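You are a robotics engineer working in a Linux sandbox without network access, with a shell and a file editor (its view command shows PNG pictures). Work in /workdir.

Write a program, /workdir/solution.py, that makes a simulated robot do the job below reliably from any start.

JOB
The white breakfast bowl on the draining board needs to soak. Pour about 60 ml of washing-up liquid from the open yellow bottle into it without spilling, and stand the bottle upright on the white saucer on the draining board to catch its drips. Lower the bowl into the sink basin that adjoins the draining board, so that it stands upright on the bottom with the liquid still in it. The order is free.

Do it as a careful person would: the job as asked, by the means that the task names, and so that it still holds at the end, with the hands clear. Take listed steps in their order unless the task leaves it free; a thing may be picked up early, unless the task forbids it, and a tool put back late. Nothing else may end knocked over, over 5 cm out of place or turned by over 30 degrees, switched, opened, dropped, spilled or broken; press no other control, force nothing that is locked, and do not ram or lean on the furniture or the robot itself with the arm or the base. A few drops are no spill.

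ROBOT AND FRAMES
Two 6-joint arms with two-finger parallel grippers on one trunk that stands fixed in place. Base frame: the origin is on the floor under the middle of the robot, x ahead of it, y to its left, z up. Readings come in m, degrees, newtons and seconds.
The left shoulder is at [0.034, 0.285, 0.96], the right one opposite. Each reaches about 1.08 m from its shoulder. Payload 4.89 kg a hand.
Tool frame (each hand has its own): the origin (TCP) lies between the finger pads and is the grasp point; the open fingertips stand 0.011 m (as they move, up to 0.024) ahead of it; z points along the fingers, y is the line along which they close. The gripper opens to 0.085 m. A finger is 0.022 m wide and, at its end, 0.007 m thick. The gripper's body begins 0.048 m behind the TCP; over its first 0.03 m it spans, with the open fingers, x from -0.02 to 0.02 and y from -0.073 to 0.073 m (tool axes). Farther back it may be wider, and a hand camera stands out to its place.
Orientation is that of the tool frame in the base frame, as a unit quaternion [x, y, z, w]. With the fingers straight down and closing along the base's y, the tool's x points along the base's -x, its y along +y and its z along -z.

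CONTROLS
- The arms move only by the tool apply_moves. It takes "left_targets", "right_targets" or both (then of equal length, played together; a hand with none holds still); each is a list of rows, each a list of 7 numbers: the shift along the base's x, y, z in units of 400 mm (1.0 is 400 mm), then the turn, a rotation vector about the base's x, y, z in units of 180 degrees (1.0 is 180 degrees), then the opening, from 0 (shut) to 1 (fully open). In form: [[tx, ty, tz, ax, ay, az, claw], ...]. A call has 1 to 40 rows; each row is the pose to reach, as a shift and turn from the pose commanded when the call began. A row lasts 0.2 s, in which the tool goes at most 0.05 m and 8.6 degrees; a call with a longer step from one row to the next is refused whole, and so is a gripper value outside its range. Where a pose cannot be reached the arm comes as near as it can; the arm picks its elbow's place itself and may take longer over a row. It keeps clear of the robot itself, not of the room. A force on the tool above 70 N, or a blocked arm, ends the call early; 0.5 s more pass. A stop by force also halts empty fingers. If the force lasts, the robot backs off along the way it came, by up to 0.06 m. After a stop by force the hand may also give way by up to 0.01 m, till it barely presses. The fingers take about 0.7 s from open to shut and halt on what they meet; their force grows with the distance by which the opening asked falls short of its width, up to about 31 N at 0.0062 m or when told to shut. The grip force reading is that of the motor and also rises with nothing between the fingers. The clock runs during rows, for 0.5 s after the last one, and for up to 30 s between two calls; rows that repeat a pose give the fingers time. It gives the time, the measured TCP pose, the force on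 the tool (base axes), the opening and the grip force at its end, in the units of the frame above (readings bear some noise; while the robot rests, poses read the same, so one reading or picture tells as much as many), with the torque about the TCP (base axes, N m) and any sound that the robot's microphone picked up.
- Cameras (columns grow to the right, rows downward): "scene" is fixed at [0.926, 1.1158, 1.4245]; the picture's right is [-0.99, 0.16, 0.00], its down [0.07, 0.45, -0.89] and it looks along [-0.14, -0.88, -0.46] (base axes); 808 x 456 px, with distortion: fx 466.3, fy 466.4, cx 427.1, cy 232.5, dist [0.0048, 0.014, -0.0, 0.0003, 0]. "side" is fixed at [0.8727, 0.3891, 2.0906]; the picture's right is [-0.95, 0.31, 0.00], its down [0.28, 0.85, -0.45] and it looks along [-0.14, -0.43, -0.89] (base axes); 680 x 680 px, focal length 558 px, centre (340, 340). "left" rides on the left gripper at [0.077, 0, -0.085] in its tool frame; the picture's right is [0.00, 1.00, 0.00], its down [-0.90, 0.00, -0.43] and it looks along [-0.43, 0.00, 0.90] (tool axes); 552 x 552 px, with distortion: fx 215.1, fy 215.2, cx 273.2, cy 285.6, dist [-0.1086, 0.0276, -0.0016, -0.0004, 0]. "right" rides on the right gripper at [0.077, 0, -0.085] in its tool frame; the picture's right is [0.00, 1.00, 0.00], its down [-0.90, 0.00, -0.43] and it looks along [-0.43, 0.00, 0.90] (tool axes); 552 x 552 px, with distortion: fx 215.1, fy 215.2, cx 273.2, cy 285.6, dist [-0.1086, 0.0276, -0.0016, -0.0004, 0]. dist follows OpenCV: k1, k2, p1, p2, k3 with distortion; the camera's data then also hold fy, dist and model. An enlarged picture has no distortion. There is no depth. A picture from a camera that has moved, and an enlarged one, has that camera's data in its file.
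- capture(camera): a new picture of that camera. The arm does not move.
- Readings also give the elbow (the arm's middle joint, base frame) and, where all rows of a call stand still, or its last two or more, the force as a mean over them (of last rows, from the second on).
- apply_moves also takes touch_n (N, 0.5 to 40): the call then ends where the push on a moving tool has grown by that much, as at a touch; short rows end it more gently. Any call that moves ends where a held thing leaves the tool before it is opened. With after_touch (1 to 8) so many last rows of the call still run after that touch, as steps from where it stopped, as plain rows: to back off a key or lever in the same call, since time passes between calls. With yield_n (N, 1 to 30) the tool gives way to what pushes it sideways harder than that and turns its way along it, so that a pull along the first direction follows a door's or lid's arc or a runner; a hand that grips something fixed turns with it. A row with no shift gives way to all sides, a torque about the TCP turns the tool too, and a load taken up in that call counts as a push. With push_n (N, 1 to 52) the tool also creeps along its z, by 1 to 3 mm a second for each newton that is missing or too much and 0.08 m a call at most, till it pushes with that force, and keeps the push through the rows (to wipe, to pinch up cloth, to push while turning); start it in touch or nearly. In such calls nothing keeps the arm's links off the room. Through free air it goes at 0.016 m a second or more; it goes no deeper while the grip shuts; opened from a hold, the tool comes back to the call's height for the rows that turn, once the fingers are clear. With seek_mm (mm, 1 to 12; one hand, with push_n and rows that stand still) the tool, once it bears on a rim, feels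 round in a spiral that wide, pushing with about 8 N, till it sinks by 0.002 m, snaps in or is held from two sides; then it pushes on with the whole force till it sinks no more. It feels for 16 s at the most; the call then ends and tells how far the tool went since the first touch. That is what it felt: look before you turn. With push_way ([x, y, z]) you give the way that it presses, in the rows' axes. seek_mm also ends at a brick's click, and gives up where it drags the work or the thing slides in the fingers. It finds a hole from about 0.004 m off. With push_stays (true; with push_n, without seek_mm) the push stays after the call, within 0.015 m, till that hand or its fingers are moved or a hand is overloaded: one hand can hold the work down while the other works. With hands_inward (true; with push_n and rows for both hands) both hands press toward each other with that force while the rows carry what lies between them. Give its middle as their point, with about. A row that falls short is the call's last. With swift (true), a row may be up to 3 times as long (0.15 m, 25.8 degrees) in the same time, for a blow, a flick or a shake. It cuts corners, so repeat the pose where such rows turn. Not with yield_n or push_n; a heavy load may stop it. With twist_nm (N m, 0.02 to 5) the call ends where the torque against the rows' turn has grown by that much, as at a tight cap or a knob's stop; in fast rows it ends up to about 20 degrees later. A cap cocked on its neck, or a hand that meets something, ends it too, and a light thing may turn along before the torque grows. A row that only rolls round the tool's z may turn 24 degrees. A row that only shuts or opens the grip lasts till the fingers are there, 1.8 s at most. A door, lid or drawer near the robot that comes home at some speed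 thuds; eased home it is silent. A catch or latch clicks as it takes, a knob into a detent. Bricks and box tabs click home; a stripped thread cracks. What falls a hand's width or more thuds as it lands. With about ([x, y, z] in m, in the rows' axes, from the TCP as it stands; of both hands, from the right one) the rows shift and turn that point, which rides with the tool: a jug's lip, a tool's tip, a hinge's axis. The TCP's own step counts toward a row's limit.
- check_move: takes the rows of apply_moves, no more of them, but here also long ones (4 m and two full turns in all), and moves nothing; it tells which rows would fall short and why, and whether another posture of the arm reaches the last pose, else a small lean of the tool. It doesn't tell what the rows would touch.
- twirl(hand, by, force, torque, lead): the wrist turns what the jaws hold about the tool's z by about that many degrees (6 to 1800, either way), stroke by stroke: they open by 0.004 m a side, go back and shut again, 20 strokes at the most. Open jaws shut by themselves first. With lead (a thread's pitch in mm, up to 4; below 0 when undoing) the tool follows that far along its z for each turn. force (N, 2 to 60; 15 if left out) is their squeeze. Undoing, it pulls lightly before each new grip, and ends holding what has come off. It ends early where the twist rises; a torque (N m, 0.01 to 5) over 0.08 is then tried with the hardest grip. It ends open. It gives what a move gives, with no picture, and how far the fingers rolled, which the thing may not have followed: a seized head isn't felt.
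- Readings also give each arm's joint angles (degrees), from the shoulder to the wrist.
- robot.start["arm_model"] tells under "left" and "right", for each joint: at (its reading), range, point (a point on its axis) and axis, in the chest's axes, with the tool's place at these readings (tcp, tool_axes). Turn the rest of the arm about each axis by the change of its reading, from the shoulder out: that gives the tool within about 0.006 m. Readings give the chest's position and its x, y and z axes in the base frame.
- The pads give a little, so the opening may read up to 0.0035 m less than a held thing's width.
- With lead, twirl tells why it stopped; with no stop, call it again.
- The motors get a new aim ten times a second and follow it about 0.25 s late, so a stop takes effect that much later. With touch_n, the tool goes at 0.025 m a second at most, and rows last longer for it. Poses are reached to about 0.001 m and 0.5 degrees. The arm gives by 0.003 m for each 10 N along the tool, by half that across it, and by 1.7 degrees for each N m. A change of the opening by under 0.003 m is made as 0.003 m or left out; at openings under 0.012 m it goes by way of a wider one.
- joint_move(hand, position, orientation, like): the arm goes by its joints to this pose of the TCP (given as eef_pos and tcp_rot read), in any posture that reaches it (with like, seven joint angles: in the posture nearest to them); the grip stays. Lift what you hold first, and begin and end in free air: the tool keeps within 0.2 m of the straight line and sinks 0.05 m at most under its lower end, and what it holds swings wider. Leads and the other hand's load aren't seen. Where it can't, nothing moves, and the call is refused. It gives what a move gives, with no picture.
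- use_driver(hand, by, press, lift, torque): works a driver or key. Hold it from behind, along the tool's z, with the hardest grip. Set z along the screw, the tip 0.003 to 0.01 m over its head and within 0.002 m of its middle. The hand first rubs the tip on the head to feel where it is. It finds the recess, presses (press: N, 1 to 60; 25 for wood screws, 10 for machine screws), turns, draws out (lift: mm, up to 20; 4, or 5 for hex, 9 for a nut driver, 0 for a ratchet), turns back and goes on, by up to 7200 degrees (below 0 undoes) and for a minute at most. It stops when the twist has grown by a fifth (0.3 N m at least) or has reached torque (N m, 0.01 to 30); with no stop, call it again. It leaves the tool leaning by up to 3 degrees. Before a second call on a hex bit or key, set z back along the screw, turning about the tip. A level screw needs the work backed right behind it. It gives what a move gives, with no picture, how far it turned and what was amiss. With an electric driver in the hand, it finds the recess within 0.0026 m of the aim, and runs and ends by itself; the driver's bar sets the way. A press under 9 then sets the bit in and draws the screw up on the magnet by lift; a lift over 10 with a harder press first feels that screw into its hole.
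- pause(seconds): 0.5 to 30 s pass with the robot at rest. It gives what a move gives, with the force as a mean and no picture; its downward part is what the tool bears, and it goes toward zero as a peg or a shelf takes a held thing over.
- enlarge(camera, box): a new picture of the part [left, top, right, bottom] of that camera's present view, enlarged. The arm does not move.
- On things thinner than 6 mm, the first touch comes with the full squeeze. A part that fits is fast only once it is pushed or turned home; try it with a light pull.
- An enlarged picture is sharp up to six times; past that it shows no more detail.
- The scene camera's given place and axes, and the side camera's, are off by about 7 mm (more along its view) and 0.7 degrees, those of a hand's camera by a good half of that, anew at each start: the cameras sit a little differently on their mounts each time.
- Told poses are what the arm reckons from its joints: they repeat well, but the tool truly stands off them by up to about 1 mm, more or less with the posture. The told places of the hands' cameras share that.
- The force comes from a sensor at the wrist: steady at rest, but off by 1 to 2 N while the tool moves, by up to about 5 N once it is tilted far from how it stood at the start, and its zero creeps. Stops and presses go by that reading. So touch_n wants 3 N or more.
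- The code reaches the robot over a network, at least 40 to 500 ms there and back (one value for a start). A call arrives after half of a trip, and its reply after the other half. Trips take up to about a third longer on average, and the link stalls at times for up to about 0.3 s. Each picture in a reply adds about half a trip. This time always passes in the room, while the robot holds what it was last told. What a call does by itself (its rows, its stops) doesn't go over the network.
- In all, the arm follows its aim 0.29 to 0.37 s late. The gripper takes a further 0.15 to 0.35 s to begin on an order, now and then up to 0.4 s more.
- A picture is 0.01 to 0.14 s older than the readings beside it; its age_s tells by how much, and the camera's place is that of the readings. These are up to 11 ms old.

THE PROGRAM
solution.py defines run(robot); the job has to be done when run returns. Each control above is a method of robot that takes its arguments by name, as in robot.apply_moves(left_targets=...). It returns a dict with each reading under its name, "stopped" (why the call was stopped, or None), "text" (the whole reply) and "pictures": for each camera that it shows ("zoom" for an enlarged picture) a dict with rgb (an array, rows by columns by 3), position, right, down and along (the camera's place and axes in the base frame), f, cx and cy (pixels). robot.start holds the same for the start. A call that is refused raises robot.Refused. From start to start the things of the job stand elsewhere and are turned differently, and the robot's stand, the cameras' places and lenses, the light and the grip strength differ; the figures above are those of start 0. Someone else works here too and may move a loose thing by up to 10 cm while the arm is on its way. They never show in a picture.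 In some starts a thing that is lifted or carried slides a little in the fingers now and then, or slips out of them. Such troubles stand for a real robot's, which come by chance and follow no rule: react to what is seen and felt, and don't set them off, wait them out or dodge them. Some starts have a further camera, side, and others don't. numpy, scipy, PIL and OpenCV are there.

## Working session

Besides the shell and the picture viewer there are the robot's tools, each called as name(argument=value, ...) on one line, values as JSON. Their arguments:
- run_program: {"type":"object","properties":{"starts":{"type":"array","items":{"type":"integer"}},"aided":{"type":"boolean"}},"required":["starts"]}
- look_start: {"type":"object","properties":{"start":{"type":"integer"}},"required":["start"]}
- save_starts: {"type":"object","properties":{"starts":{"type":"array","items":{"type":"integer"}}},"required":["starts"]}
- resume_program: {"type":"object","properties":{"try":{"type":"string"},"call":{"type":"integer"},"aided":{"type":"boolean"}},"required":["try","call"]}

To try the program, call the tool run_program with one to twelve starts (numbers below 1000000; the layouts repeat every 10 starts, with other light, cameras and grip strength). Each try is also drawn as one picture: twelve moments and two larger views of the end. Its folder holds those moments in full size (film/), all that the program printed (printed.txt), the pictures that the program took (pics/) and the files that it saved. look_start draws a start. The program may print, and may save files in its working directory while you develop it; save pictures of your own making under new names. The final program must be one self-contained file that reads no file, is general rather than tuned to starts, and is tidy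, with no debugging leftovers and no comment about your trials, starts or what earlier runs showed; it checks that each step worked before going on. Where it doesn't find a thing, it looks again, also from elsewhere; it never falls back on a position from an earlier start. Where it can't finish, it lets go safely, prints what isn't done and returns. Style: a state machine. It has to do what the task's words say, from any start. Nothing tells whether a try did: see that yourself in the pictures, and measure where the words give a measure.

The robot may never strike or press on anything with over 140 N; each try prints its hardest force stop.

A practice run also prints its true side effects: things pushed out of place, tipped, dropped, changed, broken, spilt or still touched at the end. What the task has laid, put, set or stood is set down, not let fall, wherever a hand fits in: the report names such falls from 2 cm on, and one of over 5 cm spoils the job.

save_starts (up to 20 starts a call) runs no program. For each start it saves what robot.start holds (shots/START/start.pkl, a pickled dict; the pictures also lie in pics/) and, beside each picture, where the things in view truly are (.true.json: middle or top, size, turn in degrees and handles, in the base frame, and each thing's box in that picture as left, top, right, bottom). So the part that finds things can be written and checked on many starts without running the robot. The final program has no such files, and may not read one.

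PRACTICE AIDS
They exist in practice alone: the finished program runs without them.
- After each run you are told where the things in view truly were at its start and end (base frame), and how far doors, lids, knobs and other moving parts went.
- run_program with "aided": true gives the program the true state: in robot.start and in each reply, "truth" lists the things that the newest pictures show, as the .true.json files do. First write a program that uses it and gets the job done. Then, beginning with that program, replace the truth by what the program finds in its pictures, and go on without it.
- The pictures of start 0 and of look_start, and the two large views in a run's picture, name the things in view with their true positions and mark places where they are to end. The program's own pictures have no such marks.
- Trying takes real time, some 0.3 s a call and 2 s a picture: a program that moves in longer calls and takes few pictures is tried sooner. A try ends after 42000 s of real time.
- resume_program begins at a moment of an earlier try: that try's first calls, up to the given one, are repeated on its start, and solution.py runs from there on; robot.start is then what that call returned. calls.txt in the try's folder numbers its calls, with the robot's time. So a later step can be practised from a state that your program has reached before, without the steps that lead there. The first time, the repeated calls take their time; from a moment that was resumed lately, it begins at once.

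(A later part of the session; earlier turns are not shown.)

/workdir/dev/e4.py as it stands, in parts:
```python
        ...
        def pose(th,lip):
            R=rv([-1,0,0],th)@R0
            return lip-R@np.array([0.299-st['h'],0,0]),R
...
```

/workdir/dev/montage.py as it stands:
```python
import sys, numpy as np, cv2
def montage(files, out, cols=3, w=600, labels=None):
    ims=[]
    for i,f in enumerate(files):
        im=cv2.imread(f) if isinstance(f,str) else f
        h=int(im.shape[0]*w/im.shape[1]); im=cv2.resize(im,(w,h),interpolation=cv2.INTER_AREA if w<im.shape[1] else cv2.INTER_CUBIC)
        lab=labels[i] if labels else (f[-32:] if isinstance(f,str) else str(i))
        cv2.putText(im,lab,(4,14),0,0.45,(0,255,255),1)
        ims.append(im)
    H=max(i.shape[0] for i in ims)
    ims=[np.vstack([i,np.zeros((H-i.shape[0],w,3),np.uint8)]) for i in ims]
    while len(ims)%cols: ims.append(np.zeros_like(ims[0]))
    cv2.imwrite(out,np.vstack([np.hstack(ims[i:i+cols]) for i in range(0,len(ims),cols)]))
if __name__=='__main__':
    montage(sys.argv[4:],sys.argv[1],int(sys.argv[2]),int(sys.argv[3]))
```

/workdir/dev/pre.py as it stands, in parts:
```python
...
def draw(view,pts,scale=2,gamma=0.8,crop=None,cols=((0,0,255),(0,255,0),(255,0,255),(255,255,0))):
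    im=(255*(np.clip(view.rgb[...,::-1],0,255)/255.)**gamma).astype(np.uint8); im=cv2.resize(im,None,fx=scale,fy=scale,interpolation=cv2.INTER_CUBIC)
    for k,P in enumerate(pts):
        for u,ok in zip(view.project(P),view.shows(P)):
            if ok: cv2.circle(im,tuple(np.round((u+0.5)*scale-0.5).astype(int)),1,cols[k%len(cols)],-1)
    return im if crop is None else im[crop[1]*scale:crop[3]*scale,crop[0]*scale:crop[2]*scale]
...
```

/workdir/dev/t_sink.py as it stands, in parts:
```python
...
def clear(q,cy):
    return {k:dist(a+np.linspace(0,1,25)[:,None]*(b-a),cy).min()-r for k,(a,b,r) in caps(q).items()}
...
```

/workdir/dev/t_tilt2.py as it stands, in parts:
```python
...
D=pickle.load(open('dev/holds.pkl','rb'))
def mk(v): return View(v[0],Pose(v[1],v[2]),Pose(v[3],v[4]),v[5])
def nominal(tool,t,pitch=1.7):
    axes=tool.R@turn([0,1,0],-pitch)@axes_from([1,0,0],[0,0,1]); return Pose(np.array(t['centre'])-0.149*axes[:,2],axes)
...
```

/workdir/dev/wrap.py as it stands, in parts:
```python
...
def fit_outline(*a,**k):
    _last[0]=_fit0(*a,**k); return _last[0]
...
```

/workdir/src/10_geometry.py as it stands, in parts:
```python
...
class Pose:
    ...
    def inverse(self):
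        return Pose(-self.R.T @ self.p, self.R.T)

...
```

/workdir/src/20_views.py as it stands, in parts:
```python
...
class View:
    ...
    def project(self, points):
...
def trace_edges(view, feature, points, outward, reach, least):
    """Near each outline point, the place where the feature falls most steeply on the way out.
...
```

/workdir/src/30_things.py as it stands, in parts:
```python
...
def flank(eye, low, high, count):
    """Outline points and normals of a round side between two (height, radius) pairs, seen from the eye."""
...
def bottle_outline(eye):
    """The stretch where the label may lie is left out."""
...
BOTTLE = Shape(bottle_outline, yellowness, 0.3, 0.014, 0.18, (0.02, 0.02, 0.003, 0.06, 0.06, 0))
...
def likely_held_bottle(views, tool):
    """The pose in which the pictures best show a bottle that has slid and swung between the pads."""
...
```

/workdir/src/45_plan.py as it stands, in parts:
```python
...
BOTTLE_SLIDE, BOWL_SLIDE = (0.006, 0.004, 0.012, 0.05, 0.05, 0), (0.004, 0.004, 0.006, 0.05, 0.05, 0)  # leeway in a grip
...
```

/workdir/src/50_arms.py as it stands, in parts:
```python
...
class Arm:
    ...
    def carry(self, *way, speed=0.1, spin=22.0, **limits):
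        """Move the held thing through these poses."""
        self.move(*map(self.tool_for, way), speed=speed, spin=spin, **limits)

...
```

```bash
cd /workdir; cat src/60_job.py
```

```text
# ---------------------------------------------------------------- the job

class Job:
    """The state machine. Each state does one step, checks it and names the next state."""

    def __init__(self, robot):
        self.left, self.right = Arm(robot, "left"), Arm(robot, "right")
        self.bottle, self.bowl = Thing("bottle", BOTTLE), Thing("bowl", BOWL)
        self.saucer, self.basin = Thing("saucer", SAUCER), Thing("basin", BASIN)
        self.prepared = self.poured = self.stood = self.lowered = self.sunk = False
        self.aside = SIDESTEPS[0]
        self.sidesteps = itertools.cycle(SIDESTEPS)
        self.homes = {}  # where each hand took its thing from
        self.brimming = self.brink = None  # tilts of the bottle as it was filled at first
        self.amount = 0.0

    def next_step(self):
        if not self.stood:
            if not self.right.load:
                return self.take_bottle
            return self.stand_bottle if self.poured else self.aim_bottle
        return self.inspect if self.lowered else self.take_bowl

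    # ---- looking round

    def prepare(self):
        """Turn the right hand level, its camera on top."""
        self.right.move(WRIST_DOWN)
        self.right.swing(WRIST_LEVEL, WRIST_UNDERSLUNG)
        self.prepared = True
        return self.survey

    def look_from(self, lookout):
        place, target, top = lookout
        return self.left.look_from(place + self.aside, target, top)

    def survey(self):
        """Find the basin and what stands on the draining board; each time from other places."""
        self.aside = next(self.sidesteps)
        if not self.right.load:
            self.right.move(RIGHT_LOOKOUT.shifted(self.aside))
        over_basin, over_board = self.look_from(BASIN_LOOKOUT), self.look_from(BOARD_LOOKOUT)
        if self.basin.pose is None:
            self.basin.find([over_basin], BASIN_AREA)
        if not self.right.load:
            self.bottle.find([over_board, self.right.look()], BOARD_AREA)
        if not (self.stood and self.on_saucer()):
            self.stood = False
            self.saucer.find([over_board, over_basin], BOARD_AREA)
            self.stood = self.poured and self.on_saucer()
        if not self.lowered:
            self.bowl.find([over_board, over_basin], BOARD_AREA)
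        return self.next_step()

    # ---- the bottle

    def take_bottle(self):
        """Close in on the bottle by stages, looking at each, then grip, lift and weigh it."""
        hand = self.right
        room = apart(self.bottle.pose.p, RIGHT_BASE) - NEAREST_REACH
        for distance in np.minimum([0.2, 0.13, 0.09, 0.06, 0.03], room):
            hand.move(bottle_grip(self.bottle.pose) @ standing_at([0.2 * distance, 0, -distance]),
                      speed=0.15 if distance > 0.1 else 0.05)
            self.bottle.confirm([hand.look(), self.left.look()])
        hand.move(bottle_grip(self.bottle.pose), speed=0.04)
        unladen = hand.rest(0.5)
        hand.grip(0.0)
        if not self.holds_bottle():
            raise Setback("the fingers missed the bottle")
        hand.take(self.bottle, bottle_hold(hand.pose, self.bottle.pose))
        home = self.homes[hand] = self.bottle.pose
        hand.carry(home.shifted(0.02 * UP), upright(home.p, CARRY_HEIGHT, home.R[:, 0]), speed=0.04, spin=8)
        weight = hand.rest(1.0) - unladen
        self.check_bottle_hold(self.left.look())
        if self.brink is None:
            self.brimming = brimming_tilt(weight)
            self.brink = self.brimming + BRINK_RANGE[0]
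        return self.next_step()

    def holds_bottle(self):
        return abs(self.right.opening - 2 * BOTTLE_RADIUS + 0.004) < 0.006

    def see_bottle_hold(self, side_view):
        """See how the bottle now sits in the fingers; tells whether that is still a good grip."""
        hand, views = self.right, [self.right.look(), side_view]
        guesses = self.bottle.pose, likely_held_bottle(views, hand.pose)
        fit = max((fit_outline(BOTTLE, views, guess, BOTTLE_SLIDE) for guess in guesses), key=lambda fit: fit.support)
        if not (self.holds_bottle() and fit.sound):
            raise Setback("the bottle is not to be seen in the hand")
        hand.take(self.bottle, bottle_hold(hand.pose, fit.pose))
        ahead, _, height = hand.hold.inverse().p
        return abs(ahead) < 0.014 and abs(height - GRIP_HEIGHT) < 0.025 and abs(pitch_in_hand(hand.hold)) < 9

    def check_bottle_hold(self, side_view):
        if not self.see_bottle_hold(side_view):
            raise Setback("the bottle has slid too far in the fingers")

    def carry_bottle(self, goal):
        """Past the bowl and low over the board, stopping as soon as the bottle's foot touches anything."""
        self.right.carry(*route(self.bottle.pose, goal, self.bowl.pose.p, PASSING), speed=0.05, touch_n=TOUCH)

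    def tilt_to(self, tilt):
        tilts = np.linspace(lean(self.bottle.pose), tilt, 20)[1:]
        self.right.carry(*(pouring_pose(self.bowl.pose, t) for t in tilts))

    def aim_bottle(self):
        """Carry the bottle to the bowl's side and tilt it till its mouth is over the bowl, short of running."""
        self.bowl.confirm([self.left.look()])
        self.carry_bottle(pouring_pose(self.bowl.pose, 0))
        self.check_bottle_hold(self.left.look())
        middle = self.bowl.pose.carry(BOWL_HEIGHT / 2 * UP)
        self.bowl.confirm([self.left.look_from(middle + GAUGE_LOOKOUT, middle, [0, -1, 0])])
        self.tilt_to(self.next_dip()[1] - DIP_DEPTH)
        self.gauge()
        return self.pour if self.amount < ENOUGH else self.end_pouring

    def gauge(self):
        """Between two dips: check the bottle's seat and the bowl's place, and measure the liquid."""
        view = self.left.look()
        self.check_bottle_hold(view)
        self.amount = measure_bowl(self.left, self.bowl, view)

    def next_dip(self):
        """The dose to go for next, and the tilt that should give it."""
        dose = min(LARGEST_DOSE, (WANTED - self.amount) / 2 + 1.5)
        return dose, self.brink + self.amount / BRINK_RATE + dose / DOSE_RATE

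    def pour(self):
        """Dip the bottle's mouth for a moment, then measure what came out and learn from it.

        A dip is a single call, so that no delay of the link can draw it out."""
        (dose, peak), start, before = self.next_dip(), lean(self.bottle.pose), self.amount
        tilts = np.r_[start + (peak - start) * DIP_RISE, peak - DIP_DEPTH * DIP_RETURN]
        self.right.play([self.right.tool_for(pouring_pose(self.bowl.pose, tilt)) for tilt in tilts])
        self.right.rest(1.5)
        self.gauge()
        self.brink += LEARNING * (dose - max(0.0, self.amount - before)) / DOSE_RATE
        if self.amount >= ENOUGH:
            return self.end_pouring
        if self.brink > self.brimming + BRINK_RANGE[1]:
            print("pour: too little is seen to come out of the bottle")
            return self.give_up
        return self.pour

    def end_pouring(self):
        self.poured = True
        self.tilt_to(0)
        return self.stand_bottle

    def saucer_spot(self):
        """The bottle's pose on the saucer; leaning a little and short of the middle where the reach ends."""
        hand, floor = self.right, self.saucer.pose.carry(SAUCER_FLOOR * UP)
        ahead = level(floor - RIGHT_BASE)
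        for short in np.arange(0, 0.021, 0.004):
            slant = turn(np.cross(ahead, UP), min(500 * short, 3, 4 - pitch_in_hand(hand.hold)))
            spot = Pose(floor - short * ahead, slant @ axes_from(UP, ahead))
            if hand.reaches(hand.tool_for(spot.shifted(0.015 * UP + 0.002 * ahead))):
                return spot
        raise Setback("the saucer is out of reach")

    def stand_bottle(self):
        """Carry the bottle to the saucer, set it down by touch and draw the hand back."""
        hand, middle = self.right, self.saucer.pose.p
        place = np.array([middle[0] - 0.2, max(middle[1] + 0.25, self.bowl.pose.p[1] + 0.15), 1.15])
        self.saucer.confirm([self.left.look_from(place, middle + 0.07 * UP, UP)])
        spot = self.saucer_spot()
        self.carry_bottle(Pose(np.r_[spot.p[:2], CARRY_HEIGHT] - 0.03 * level(spot.p - RIGHT_BASE), spot.R))
        for _ in range(2):
            view = self.left.look()
            self.saucer.confirm([view])
            self.check_bottle_hold(view)
            spot = self.saucer_spot()
            hand.carry(spot.shifted(0.015 * UP), speed=0.04)
        self.saucer.confirm([self.left.look()])
        for _ in range(3):
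            hand.touch_down(spot.p[2])
            self.see_bottle_hold(self.left.look())
            if self.bottle.pose.p[2] < spot.p[2] + 0.006:
                break
        else:
            raise Setback("the bottle does not come down on the saucer's floor")
        self.leave_bottle()
        self.check_bottle_stands([hand.look(), self.left.look()])
        hand.move(RIGHT_PARKED)
        return self.next_step()

    def leave_bottle(self):
        """Open the right hand and draw it back along its fingers."""
        hand = self.right
        hand.let_go(1.0)
        room = np.clip(apart(hand.pose.p, RIGHT_BASE) - NEAREST_REACH, 0.0, 0.18)
        hand.move(hand.pose.shifted(room * (0.15 * UP - level(hand.pose.axis))), speed=0.08)

    def on_saucer(self):
        centred = apart(self.bottle.pose.p, self.saucer.pose.p) < SAUCER_RADIUS - BOTTLE_RADIUS
        return centred and lean(self.bottle.pose) < 5 and not self.right.load

    def check_bottle_stands(self, views):
        self.stood = False
        self.bottle.confirm(views)
        if not self.on_saucer():
            raise Setback("the bottle does not stand upright on the saucer")
        self.stood = True

    # ---- the bowl

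    def take_bowl(self):
        """Close in on the bowl's rim by stages, looking at each, then pinch its wall and lift it."""
        hand = self.left
        for distance in (0.16, 0.1, 0.065, 0.04):
            far = distance > 0.1
            hand.claw = 1.0 if far else RIM_CLAW
            hand.move(bowl_grip(self.bowl.pose) @ standing_at([0, 0, -distance]), speed=0.15 if far else 0.05)
            self.bowl.confirm([hand.look()])
        hand.move(bowl_grip(self.bowl.pose), speed=0.04)
        hand.grip(0.0)
        if not self.holds_bowl():
            raise Setback("the fingers missed the bowl")
        hand.take(self.bowl, RIM_GRIP.inverse())
        home = self.homes[hand] = self.bowl.pose
        hand.carry(upright(home.p, BOWL_CARRY_HEIGHT, home.R[:, 0]), speed=0.04)
        self.check_bowl_hold()
        return self.carry_bowl

    def holds_bowl(self):
        return 0.0015 < self.left.opening < 0.015

    def check_bowl_hold(self):
        fit = fit_outline(BOWL, [self.left.look()], self.bowl.pose, BOWL_SLIDE)
        if not (self.holds_bowl() and fit.sound):
            raise Setback("the bowl does not sit in the hand as it should")

    def basin_entry(self, ahead):
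        return upright(self.basin.pose.p + BASIN_SPOT + BASIN_DEPTH * BASIN_SLANT, BOWL_CARRY_HEIGHT, ahead)

    def carry_bowl(self):
        """Carry the bowl over the basin and turn the hand round to the side on which it can go down."""
        over = self.basin_entry(self.bowl.pose.R[:, 0])
        self.left.carry(*route(self.bowl.pose, over, self.bottle.pose.p, PASSING), speed=0.08)
        self.left.carry(self.basin_entry(heading(BASIN_SIDE)))
        self.check_bowl_hold()
        return self.lower_bowl

    def lower_bowl(self):
        """Set the bowl on the basin's bottom by touch and take the hand out."""
        hand, spot = self.left, self.basin.pose.p + BASIN_SPOT
        hand.carry(upright(spot, spot[2] + 0.03, heading(BASIN_SIDE)), speed=0.08)
        self.check_bowl_hold()
        for _ in range(3):
            height = hand.pose.p[2]
            hand.touch_down(spot[2])
            if self.bowl.pose.p[2] < spot[2] + 0.006 or height - hand.pose.p[2] < 0.004:
                break
        if self.bowl.pose.p[2] > spot[2] + 0.02:
            raise Setback("the bowl does not come down to the basin's bottom")
        self.lowered = True
        self.leave_bowl()
        return self.inspect

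    def leave_bowl(self):
        """Open the left hand, draw it off the wall along its fingers, raise it and turn it to the arm's own side."""
        hand = self.left
        hand.let_go(RIM_CLAW)
        hand.move(hand.pose @ standing_at([0, 0, -0.04]), speed=0.04)
        hand.move(hand.pose.shifted(max(0.0, HAND_HEIGHT - hand.pose.p[2]) * BASIN_SLANT))
        hand.claw = 1.0
        hand.move(Pose(hand.pose.p, bowl_grip(standing_at(hand.pose.p)).R))

    # ---- the end, and ways out of trouble

    def inspect(self):
        """See that the bowl stands in the basin with its liquid, and that the bottle is still on the saucer."""
        spot = self.basin.pose.p + BASIN_SPOT
        view = self.look_from((spot + BOTTOM_LOOKOUT, spot, [0, -1, 0]))
        self.bowl.find([view], (spot, (0.1, 0.1)))
        self.sunk = abs(measure_bowl(self.left, self.bowl, view) - self.amount) < TOLERANCE
        self.check_bottle_stands([self.right.look(), self.look_from(BOARD_LOOKOUT)])
        return None

    def recover(self):
        """Bring the hands into a safe state, and look round again."""
        if not self.prepared:
            return self.prepare
        if self.right.load and self.holds_bottle():
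            return self.secure_bottle
        self.leave_bottle()
        if self.left.load:
            if self.holds_bowl():
                return self.carry_bowl if self.bowl.pose.p[2] > COUNTER_HEIGHT else self.lower_bowl
            self.lowered = apart(self.bowl.pose.p, self.basin.pose.p) < BASIN_TOP[1][1]
        if self.left.claw < 1:
            self.leave_bowl()
        return self.survey

    def secure_bottle(self):
        """See how the bottle is held and right it; if it has slid far, set it back so as to take it anew."""
        self.aside = next(self.sidesteps)
        good = self.see_bottle_hold(self.look_from(BOARD_LOOKOUT))
        self.right_bottle()
        if not good:
            self.set_back(self.right, self.bowl)
            self.leave_bottle()
        return self.survey

    def right_bottle(self):
        """Hold the bottle clear of the board, and as upright as it goes without the wrist coming down too far."""
        hand = self.right
        excess = max(0.0, pitch_in_hand(hand.hold) - 10)
        hand.take(self.bottle, Pose(hand.hold.p, turn([0, 1, 0], excess) @ hand.hold.R))
        if abs(hand.pose.R[2, 1]) > 0.25:
            self.tilt_to(0)
        nearer = np.clip(apart(hand.pose.p, RIGHT_BASE) - 1.0, 0.0, 0.03) * level(hand.pose.p - RIGHT_BASE)
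        lifted = self.bottle.pose.shifted((CARRY_HEIGHT - self.bottle.pose.p[2]) * UP - nearer)
        hand.carry(lifted, upright(lifted.carry(GRIP_HEIGHT * UP), CARRY_HEIGHT, lifted.R[:, 0]), speed=0.05, spin=12)

    def give_up(self):
        """Set back what is held, and take the hands away."""
        if self.right.load and self.holds_bottle():
            self.right_bottle()
            self.set_back(self.right, self.bowl)
            self.leave_bottle()
        if self.left.load and self.holds_bowl():
            if self.bowl.pose.p[2] < COUNTER_HEIGHT:
                self.left.carry(self.basin_entry(self.bowl.pose.R[:, 0]))
            self.set_back(self.left, self.bottle)
        if self.left.claw < 1:
            self.leave_bowl()
        return None

    def set_back(self, hand, obstacle):
        thing, home = hand.load, self.homes[hand]
        hand.carry(*route(thing.pose, upright(home.p, thing.pose.p[2], home.R[:, 0]), obstacle.pose.p, PASSING))
        hand.touch_down(home.p[2])
        if thing.pose.p[2] > home.p[2] + 0.015:
            raise Setback(f"the {thing.name} finds no footing, so the hand keeps hold of it")

    def report(self):
        measured = f"about {WANTED:.0f} ml poured into the bowl ({self.amount:.0f} ml measured)"
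        for done, what in ((self.poured and abs(self.amount - WANTED) < TOLERANCE, measured),
                           (self.stood, "bottle stood upright on the saucer"),
                           (self.sunk, "bowl stood upright in the basin with its liquid")):
            print("done:" if done else "NOT DONE:", what)


def run(robot):
    job = Job(robot)
    state, setbacks = job.prepare, 0
    while state:
        try:
            state = state()
        except (Setback, robot.Refused) as trouble:
            print(f"{state.__name__}: {trouble}")
            setbacks += 1
            if state == job.give_up:
                break
            state = job.recover if setbacks < MOST_SETBACKS else job.give_up
    job.report()
```

```bash
cd /workdir; cat dev/pre.py; cat dev/t_tilt2.py; cat dev/t_hold.py; ls dev runs; nproc
```

```text
import pickle,glob,json,sys,time,os
from dataclasses import dataclass
import cv2, numpy as np
from scipy.optimize import least_squares
from scipy.spatial.transform import Rotation
np.set_printoptions(precision=4, suppress=True, linewidth=200)
sys.path.insert(0,'/workdir/dev')
from montage import montage
from scipy.ndimage import map_coordinates
def load(*names):
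    for n in names: exec(open(glob.glob(f'/workdir/src/{n}_*.py')[0]).read(),sys._getframe(1).f_globals)
def toolpose(r,h): return Pose(np.array(r[h+'_eef_pos']),Rotation.from_quat(r[h+'_tcp_rot']).as_matrix())
def draw(view,pts,scale=2,gamma=0.8,crop=None,cols=((0,0,255),(0,255,0),(255,0,255),(255,255,0))):
    im=(255*(np.clip(view.rgb[...,::-1],0,255)/255.)**gamma).astype(np.uint8); im=cv2.resize(im,None,fx=scale,fy=scale,interpolation=cv2.INTER_CUBIC)
    for k,P in enumerate(pts):
        for u,ok in zip(view.project(P),view.shows(P)):
            if ok: cv2.circle(im,tuple(np.round((u+0.5)*scale-0.5).astype(int)),1,cols[k%len(cols)],-1)
    return im if crop is None else im[crop[1]*scale:crop[3]*scale,crop[0]*scale:crop[2]*scale]
def views_of(run):
    """tagged, calibrated views from a log"""
    L=pickle.load(open(run+'/log.pkl','rb')); out=[]; last=None
    for tag,r in L:
        if 'left_eef_pos' in r: last=r
        for c,p in r.get('pictures',{}).items(): out.append((tag,c,p,last,r.get('truth')))
    return out
exec(open('dev/pre.py').read())
load('00','10','20','30','40','45','50')
D=pickle.load(open('dev/holds.pkl','rb'))
def mk(v): return View(v[0],Pose(v[1],v[2]),Pose(v[3],v[4]),v[5])
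def nominal(tool,t,pitch=1.7):
    axes=tool.R@turn([0,1,0],-pitch)@axes_from([1,0,0],[0,0,1]); return Pose(np.array(t['centre'])-0.149*axes[:,2],axes)
if __name__=='__main__':
  ims=[]
  for name,st,r,l,t in D:
    if t['tilt']>60 and name in('015_start72','015_start70','015_start68') and len(ims)<3:
        vs=[mk(r),mk(l)]; f=fit_outline(BOTTLE,vs,nominal(vs[0].tool,t),BOTTLE_SLIDE); print(name,f.support,[fit_outline(BOTTLE,[v],f.pose,(1e-4,)*6).support for v in vs])
        ims.append(np.vstack([draw(v,[f.pose.carry(bottle_outline(f.pose.inverse().carry(v.eye.p))[0])],scale=1,gamma=0.7)[:420] for v in vs]))
  cv2.imwrite('view/g1.png',np.hstack(ims))
exec(open('dev/pre.py').read())
load('00','10','20','30','40','45','50')
print(pitch_in_hand(Pose(np.zeros(3),turn([0,1,0],14)@axes_from([np.cos(.42),0,np.sin(.42)],[0,0,1]))))
for run in sys.argv[1:]:
    L=pickle.load(open(f'runs/{run}/log.pkl','rb')); last=None; M={}; V={}; out=[]
    for i,(st,n,kw,r,dt) in enumerate(L):
        if 'left_eef_pos' in r: last=r
        if n=='capture':
            h=kw['camera']; tool=toolpose(last,h); p=r['pictures'][h]
            if h not in M: M[h]=calibrate_mount(p,tool)
            V[h]=View(p,tool,M[h],last[h+'_opening'])
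            if h=='right' and last['right_opening']<0.08 and len(out)<7:
                t=[t for t in r['truth'] if t['name'].endswith('bottle')][0]; t0=time.time()
                g=likely_held_bottle([V['right'],V['left']],tool); t1=time.time(); f=fit_outline(BOTTLE,[V['right'],V['left']],g,BOTTLE_SLIDE)
                out.append('%s %.0f/%.0f sup %.2f'%(st[:4],1e3*np.linalg.norm(g.carry(0.149*UP)-t['centre']),1e3*np.linalg.norm(f.pose.carry(0.149*UP)-t['centre']),f.support))
    print(run,' | '.join(out),'%.2f s'%(t1-t0),bottle_hold(tool,f.pose).inverse().p if 0 else '')
dev:
basins.pkl
build.sh
data.py
dry.py
e1.py
e2.py
e3.py
e4.py
e5.py
e6.py
fing.pkl
holds.pkl
lib0.py
montage.py
pre.py
summ.py
t_b44.py
t_basin.py
t_basin2.py
t_basin3.py
t_basin4.py
t_bowl.py
t_dbg.py
t_dip.py
t_exit.py
t_find.py
t_fine.py
t_fing.py
t_flip.py
t_gauge.py
t_grip.py
t_hold.py
t_kin.py
t_liq.py
t_liq2.py
t_m.py
t_prof.py
t_prof2.py
t_reach.py
t_rect.py
t_shelf.py
t_sink.py
t_sink2.py
t_tilt.py
t_tilt2.py
wrap.py
x1.py
x2.py

runs:
002_start0
003_start0
004_start0
005_start0
007_start5
007_start8
008_start5
008_start8
009_start10
009_start11
009_start12
009_start13
009_start14
009_start16
009_start17
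009_start19
010_start9
011_start12
011_start16
011_start20
011_start28
012_start10
012_start12
012_start16
012_start20
012_start28
013_start41
013_start42
013_start43
013_start44
013_start45
013_start46
013_start47
013_start48
013_start49
014_start50
014_start51
014_start52
014_start53
014_start54
014_start55
014_start56
014_start57
014_start58
014_start59
014_start60
014_start61
015_start50
015_start62
015_start63
015_start64
015_start65
015_start66
015_start67
015_start68
015_start69
015_start70
015_start71
015_start72
2
```

```bash
cd /workdir; cat > dev/t_tilt3.py <<'E'
exec(open('dev/t_tilt2.py').read().split("if __name__")[0])
import collections
print(collections.Counter((n,st,round(t['tilt']/10)*10) for n,st,r,l,t in D if t['tilt']>30))
print(D[0][4])
ims=[]
for name,st,r,l,t in D:
    if t['tilt']>60 and name in('015_start72','015_start68') and name not in [i[0] for i in ims]:
        vs=[mk(r),mk(l)]; f=fit_outline(BOTTLE,vs,nominal(vs[0].tool,t),BOTTLE_SLIDE)
        ims.append((name,np.hstack([draw(v,[f.pose.carry(bottle_outline(f.pose.inverse().carry(v.eye.p))[0])],scale=2,gamma=0.7,crop=(76,0,476,360)) for v in vs])))
cv2.imwrite('view/g2.png',np.vstack([i[1] for i in ims]))
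E
python3 dev/t_tilt3.py
```

```text
Counter({('015_start72', 'aim_bottle', 80): 2, ('013_start41', 'aim_bottle', 70): 1, ('013_start42', 'aim_bottle', 80): 1, ('013_start43', 'aim_bottle', 80): 1, ('013_start44', 'aim_bottle', 80): 1, ('013_start45', 'aim_bottle', 70): 1, ('013_start46', 'aim_bottle', 80): 1, ('013_start47', 'aim_bottle', 70): 1, ('013_start48', 'aim_bottle', 70): 1, ('013_start49', 'aim_bottle', 80): 1, ('014_start51', 'aim_bottle', 70): 1, ('014_start52', 'aim_bottle', 70): 1, ('014_start53', 'aim_bottle', 70): 1, ('014_start54', 'aim_bottle', 70): 1, ('014_start55', 'aim_bottle', 80): 1, ('014_start56', 'aim_bottle', 80): 1, ('014_start57', 'aim_bottle', 80): 1, ('014_start58', 'aim_bottle', 80): 1, ('014_start59', 'aim_bottle', 70): 1, ('014_start60', 'aim_bottle', 80): 1, ('014_start61', 'aim_bottle', 70): 1, ('015_start50', 'aim_bottle', 80): 1, ('015_start62', 'aim_bottle', 80): 1, ('015_start63', 'aim_bottle', 80): 1, ('015_start64', 'aim_bottle', 80): 1, ('015_start65', 'aim_bottle', 80): 1, ('015_start66', 'aim_bottle', 80): 1, ('015_start67', 'aim_bottle', 80): 1, ('015_start68', 'aim_bottle', 80): 1, ('015_start69', 'aim_bottle', 80): 1, ('015_start70', 'aim_bottle', 70): 1, ('015_start71', 'aim_bottle', 80): 1, ('015_start72', 'secure_bottle', 80): 1})
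{'name': 'washing-up liquid bottle', 'centre': [0.706, -0.252, 1.073], 'size': [0.078, 0.078, 0.298], 'yaw': 80.0, 'tilt': 2, 'foot_top_z': [0.922, 1.224]}
```

View /workdir/view/g2.png

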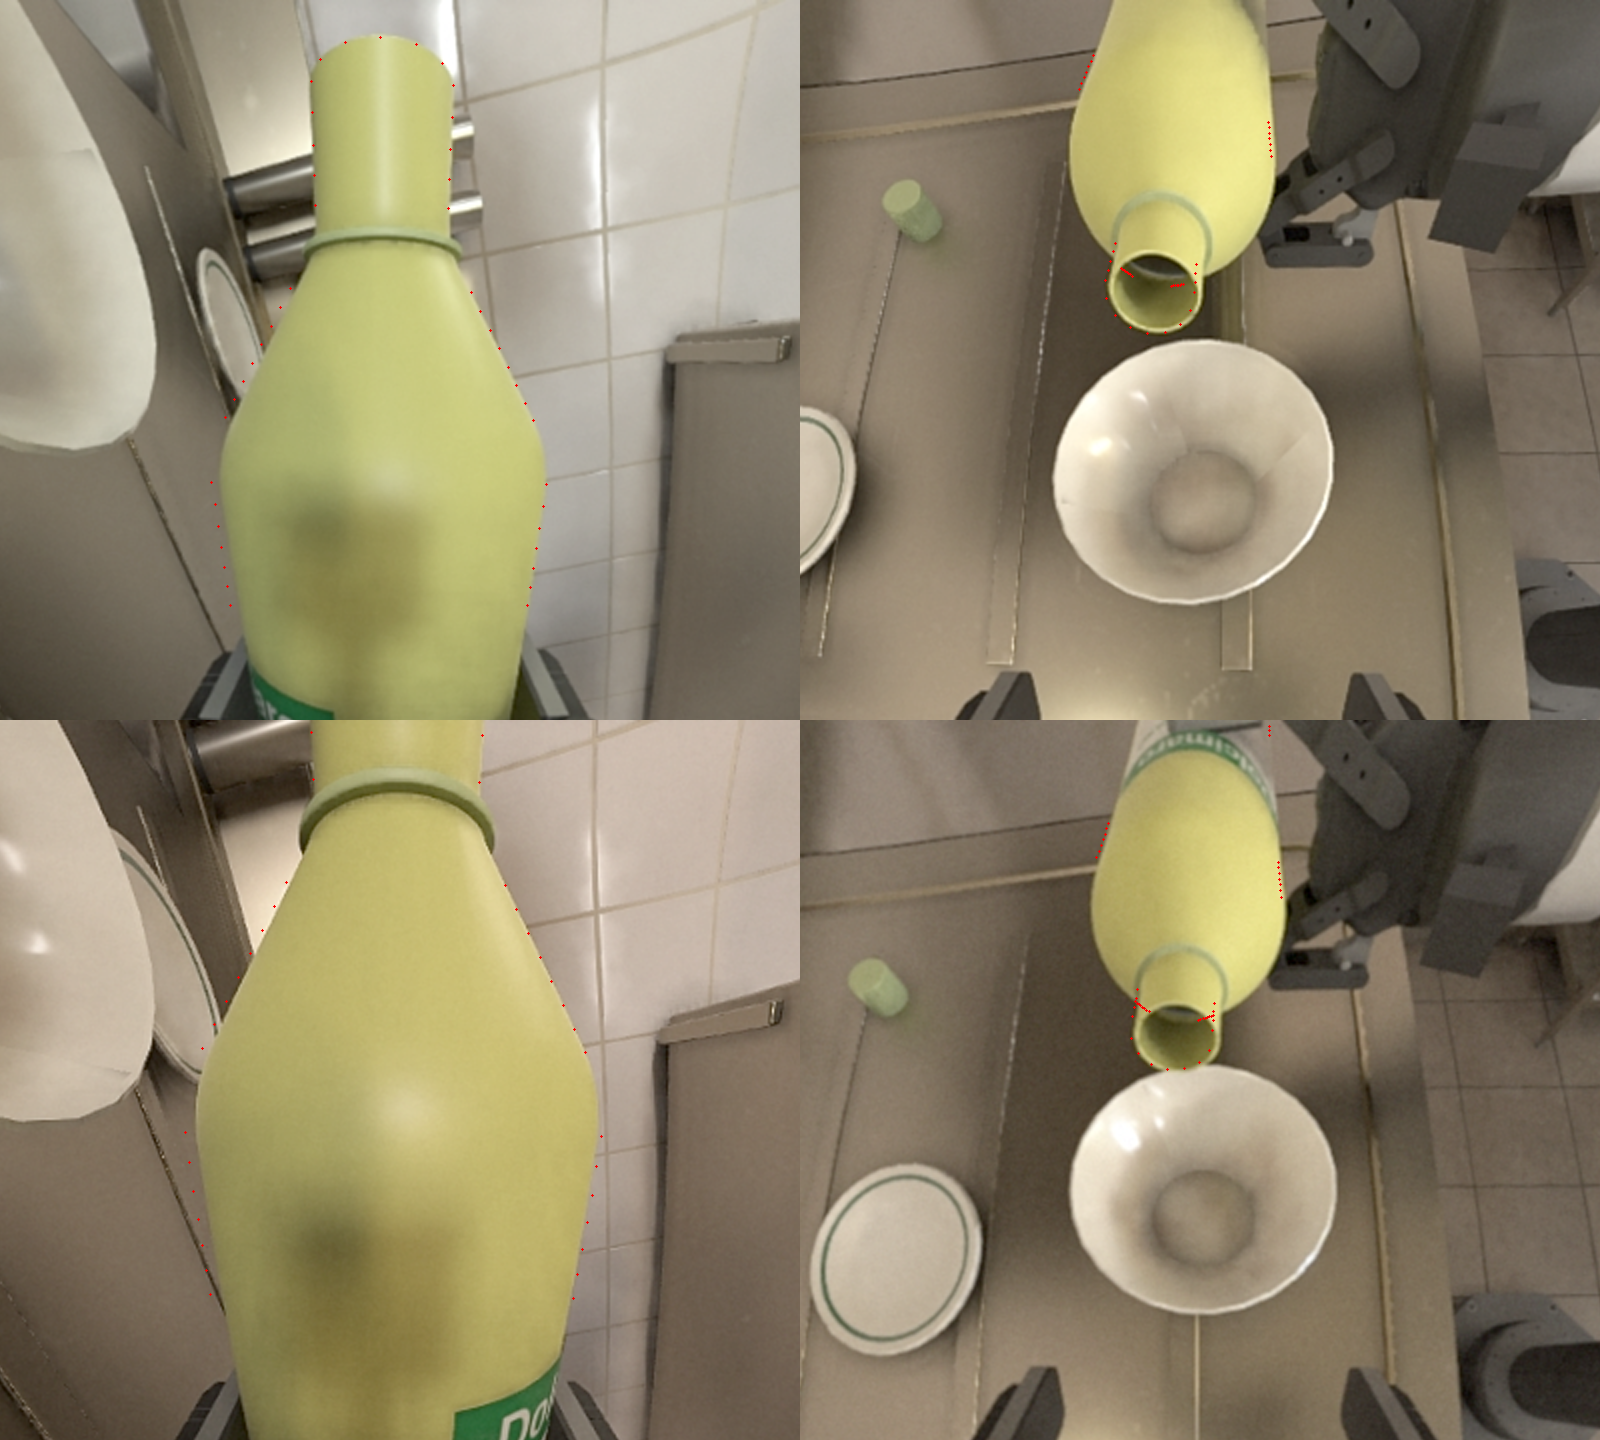

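```bash
cd /workdir; cat > dev/t_tilt4.py <<'E'
exec(open('dev/t_tilt2.py').read().split("if __name__")[0])
import collections
# mean outward residual of both flanks as a function of height, from the near (right) view and the side view
H=np.arange(0.19,0.297,0.004)
def rad(h): return np.interp(h,[0.225,0.231,0.238,0.263,0.272,0.298],[0.039,0.0385,0.0346,0.0193,0.0135,0.0135])
res={0:[],1:[]}
for name,st,r,l,t in D[::2]:
    if t['tilt']>8: continue
    vs=[mk(r),mk(l)]; g=likely_held_bottle(vs,vs[0].tool); f=fit_outline(BOTTLE,vs,g,BOTTLE_SLIDE)
    if f.support<0.6: continue
    for k,v in enumerate(vs):
        eye=f.pose.inverse().carry(v.eye.p); row=[]
        for h in H:
            fl=flank(eye,(h,rad(h)),(h+0.001,rad(h+0.001)),1)
            if fl.shape[1]<2: row.append(np.nan); continue
            P=f.pose.carry(fl[0]); found,normal,clear=trace_edges(v,yellowness,P,fl[1]@f.pose.R.T,0.003,0.06)
            e=np.sum((found-v.project(P))*normal,1)
            sc=np.sum((v.project(P+1e-3*(fl[1]@f.pose.R.T))-v.project(P))*normal,1)
            row.append((e/sc).mean() if clear.all() else np.nan)
        res[k].append(row)
for i,h in enumerate(H):
    print('%.3f model %.4f'%(h,rad(h)),*['%6.2f +-%.2f (%d)'%(np.nanmedian(a),np.nanstd(a),np.isfinite(a).sum()) for a in (np.array(res[0])[:,i],np.array(res[1])[:,i])])
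E
time python3 dev/t_tilt4.py 2>&1 | grep -v Warn
```

```text
0.190 model 0.0390  -0.31 +-0.57 (53)   1.75 +-1.35 (62)
0.194 model 0.0390  -0.37 +-0.62 (55)   1.33 +-1.38 (62)
0.198 model 0.0390  -0.35 +-0.60 (60)   1.00 +-1.53 (61)
0.202 model 0.0390  -0.41 +-0.56 (58)   0.79 +-1.66 (62)
0.206 model 0.0390  -0.53 +-0.58 (57)   0.70 +-1.53 (63)
0.210 model 0.0390  -0.63 +-0.60 (63)   0.77 +-1.49 (64)
0.214 model 0.0390  -0.76 +-0.56 (60)   0.69 +-1.33 (65)
0.218 model 0.0390  -0.85 +-0.52 (60)   0.68 +-1.25 (65)
0.222 model 0.0390  -0.81 +-0.47 (58)   0.49 +-1.21 (65)
0.226 model 0.0389  -0.89 +-0.42 (58)   0.52 +-1.23 (65)
0.230 model 0.0386  -1.15 +-0.38 (60)   0.18 +-1.23 (65)
0.234 model 0.0368  -0.55 +-0.35 (61)   0.49 +-1.19 (65)
0.238 model 0.0346  -0.24 +-0.40 (62)   0.81 +-1.13 (65)
0.242 model 0.0322  -0.19 +-0.41 (62)   0.99 +-1.17 (65)
0.246 model 0.0297  -0.14 +-0.41 (61)   0.88 +-1.12 (65)
0.250 model 0.0273  -0.15 +-0.41 (61)   0.78 +-1.08 (65)
0.254 model 0.0248  -0.08 +-0.42 (61)   0.68 +-1.09 (65)
0.258 model 0.0224  -0.04 +-0.44 (61)   0.77 +-1.15 (65)
0.262 model 0.0199   0.00 +-0.45 (61)   0.72 +-1.04 (65)
0.266 model 0.0174   0.12 +-0.45 (62)   0.84 +-0.95 (65)
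0.270 model 0.0148   1.55 +-0.61 (61)   1.61 +-0.80 (64)
0.274 model 0.0135   1.44 +-0.83 (60)   1.51 +-1.05 (63)
0.278 model 0.0135  -0.06 +-0.32 (58)   0.41 +-0.89 (63)
0.282 model 0.0135  -0.05 +-0.30 (54)   0.34 +-0.80 (62)
0.286 model 0.0135  -0.02 +-0.29 (48)   0.29 +-0.72 (62)
0.290 model 0.0135  -0.00 +-0.24 (34)   0.28 +-0.71 (61)
0.294 model 0.0135  -0.09 +-0.26 (22)   0.16 +-0.58 (61)
real	0m19.363s
user	0m19.183s
sys	0m0.335s
```

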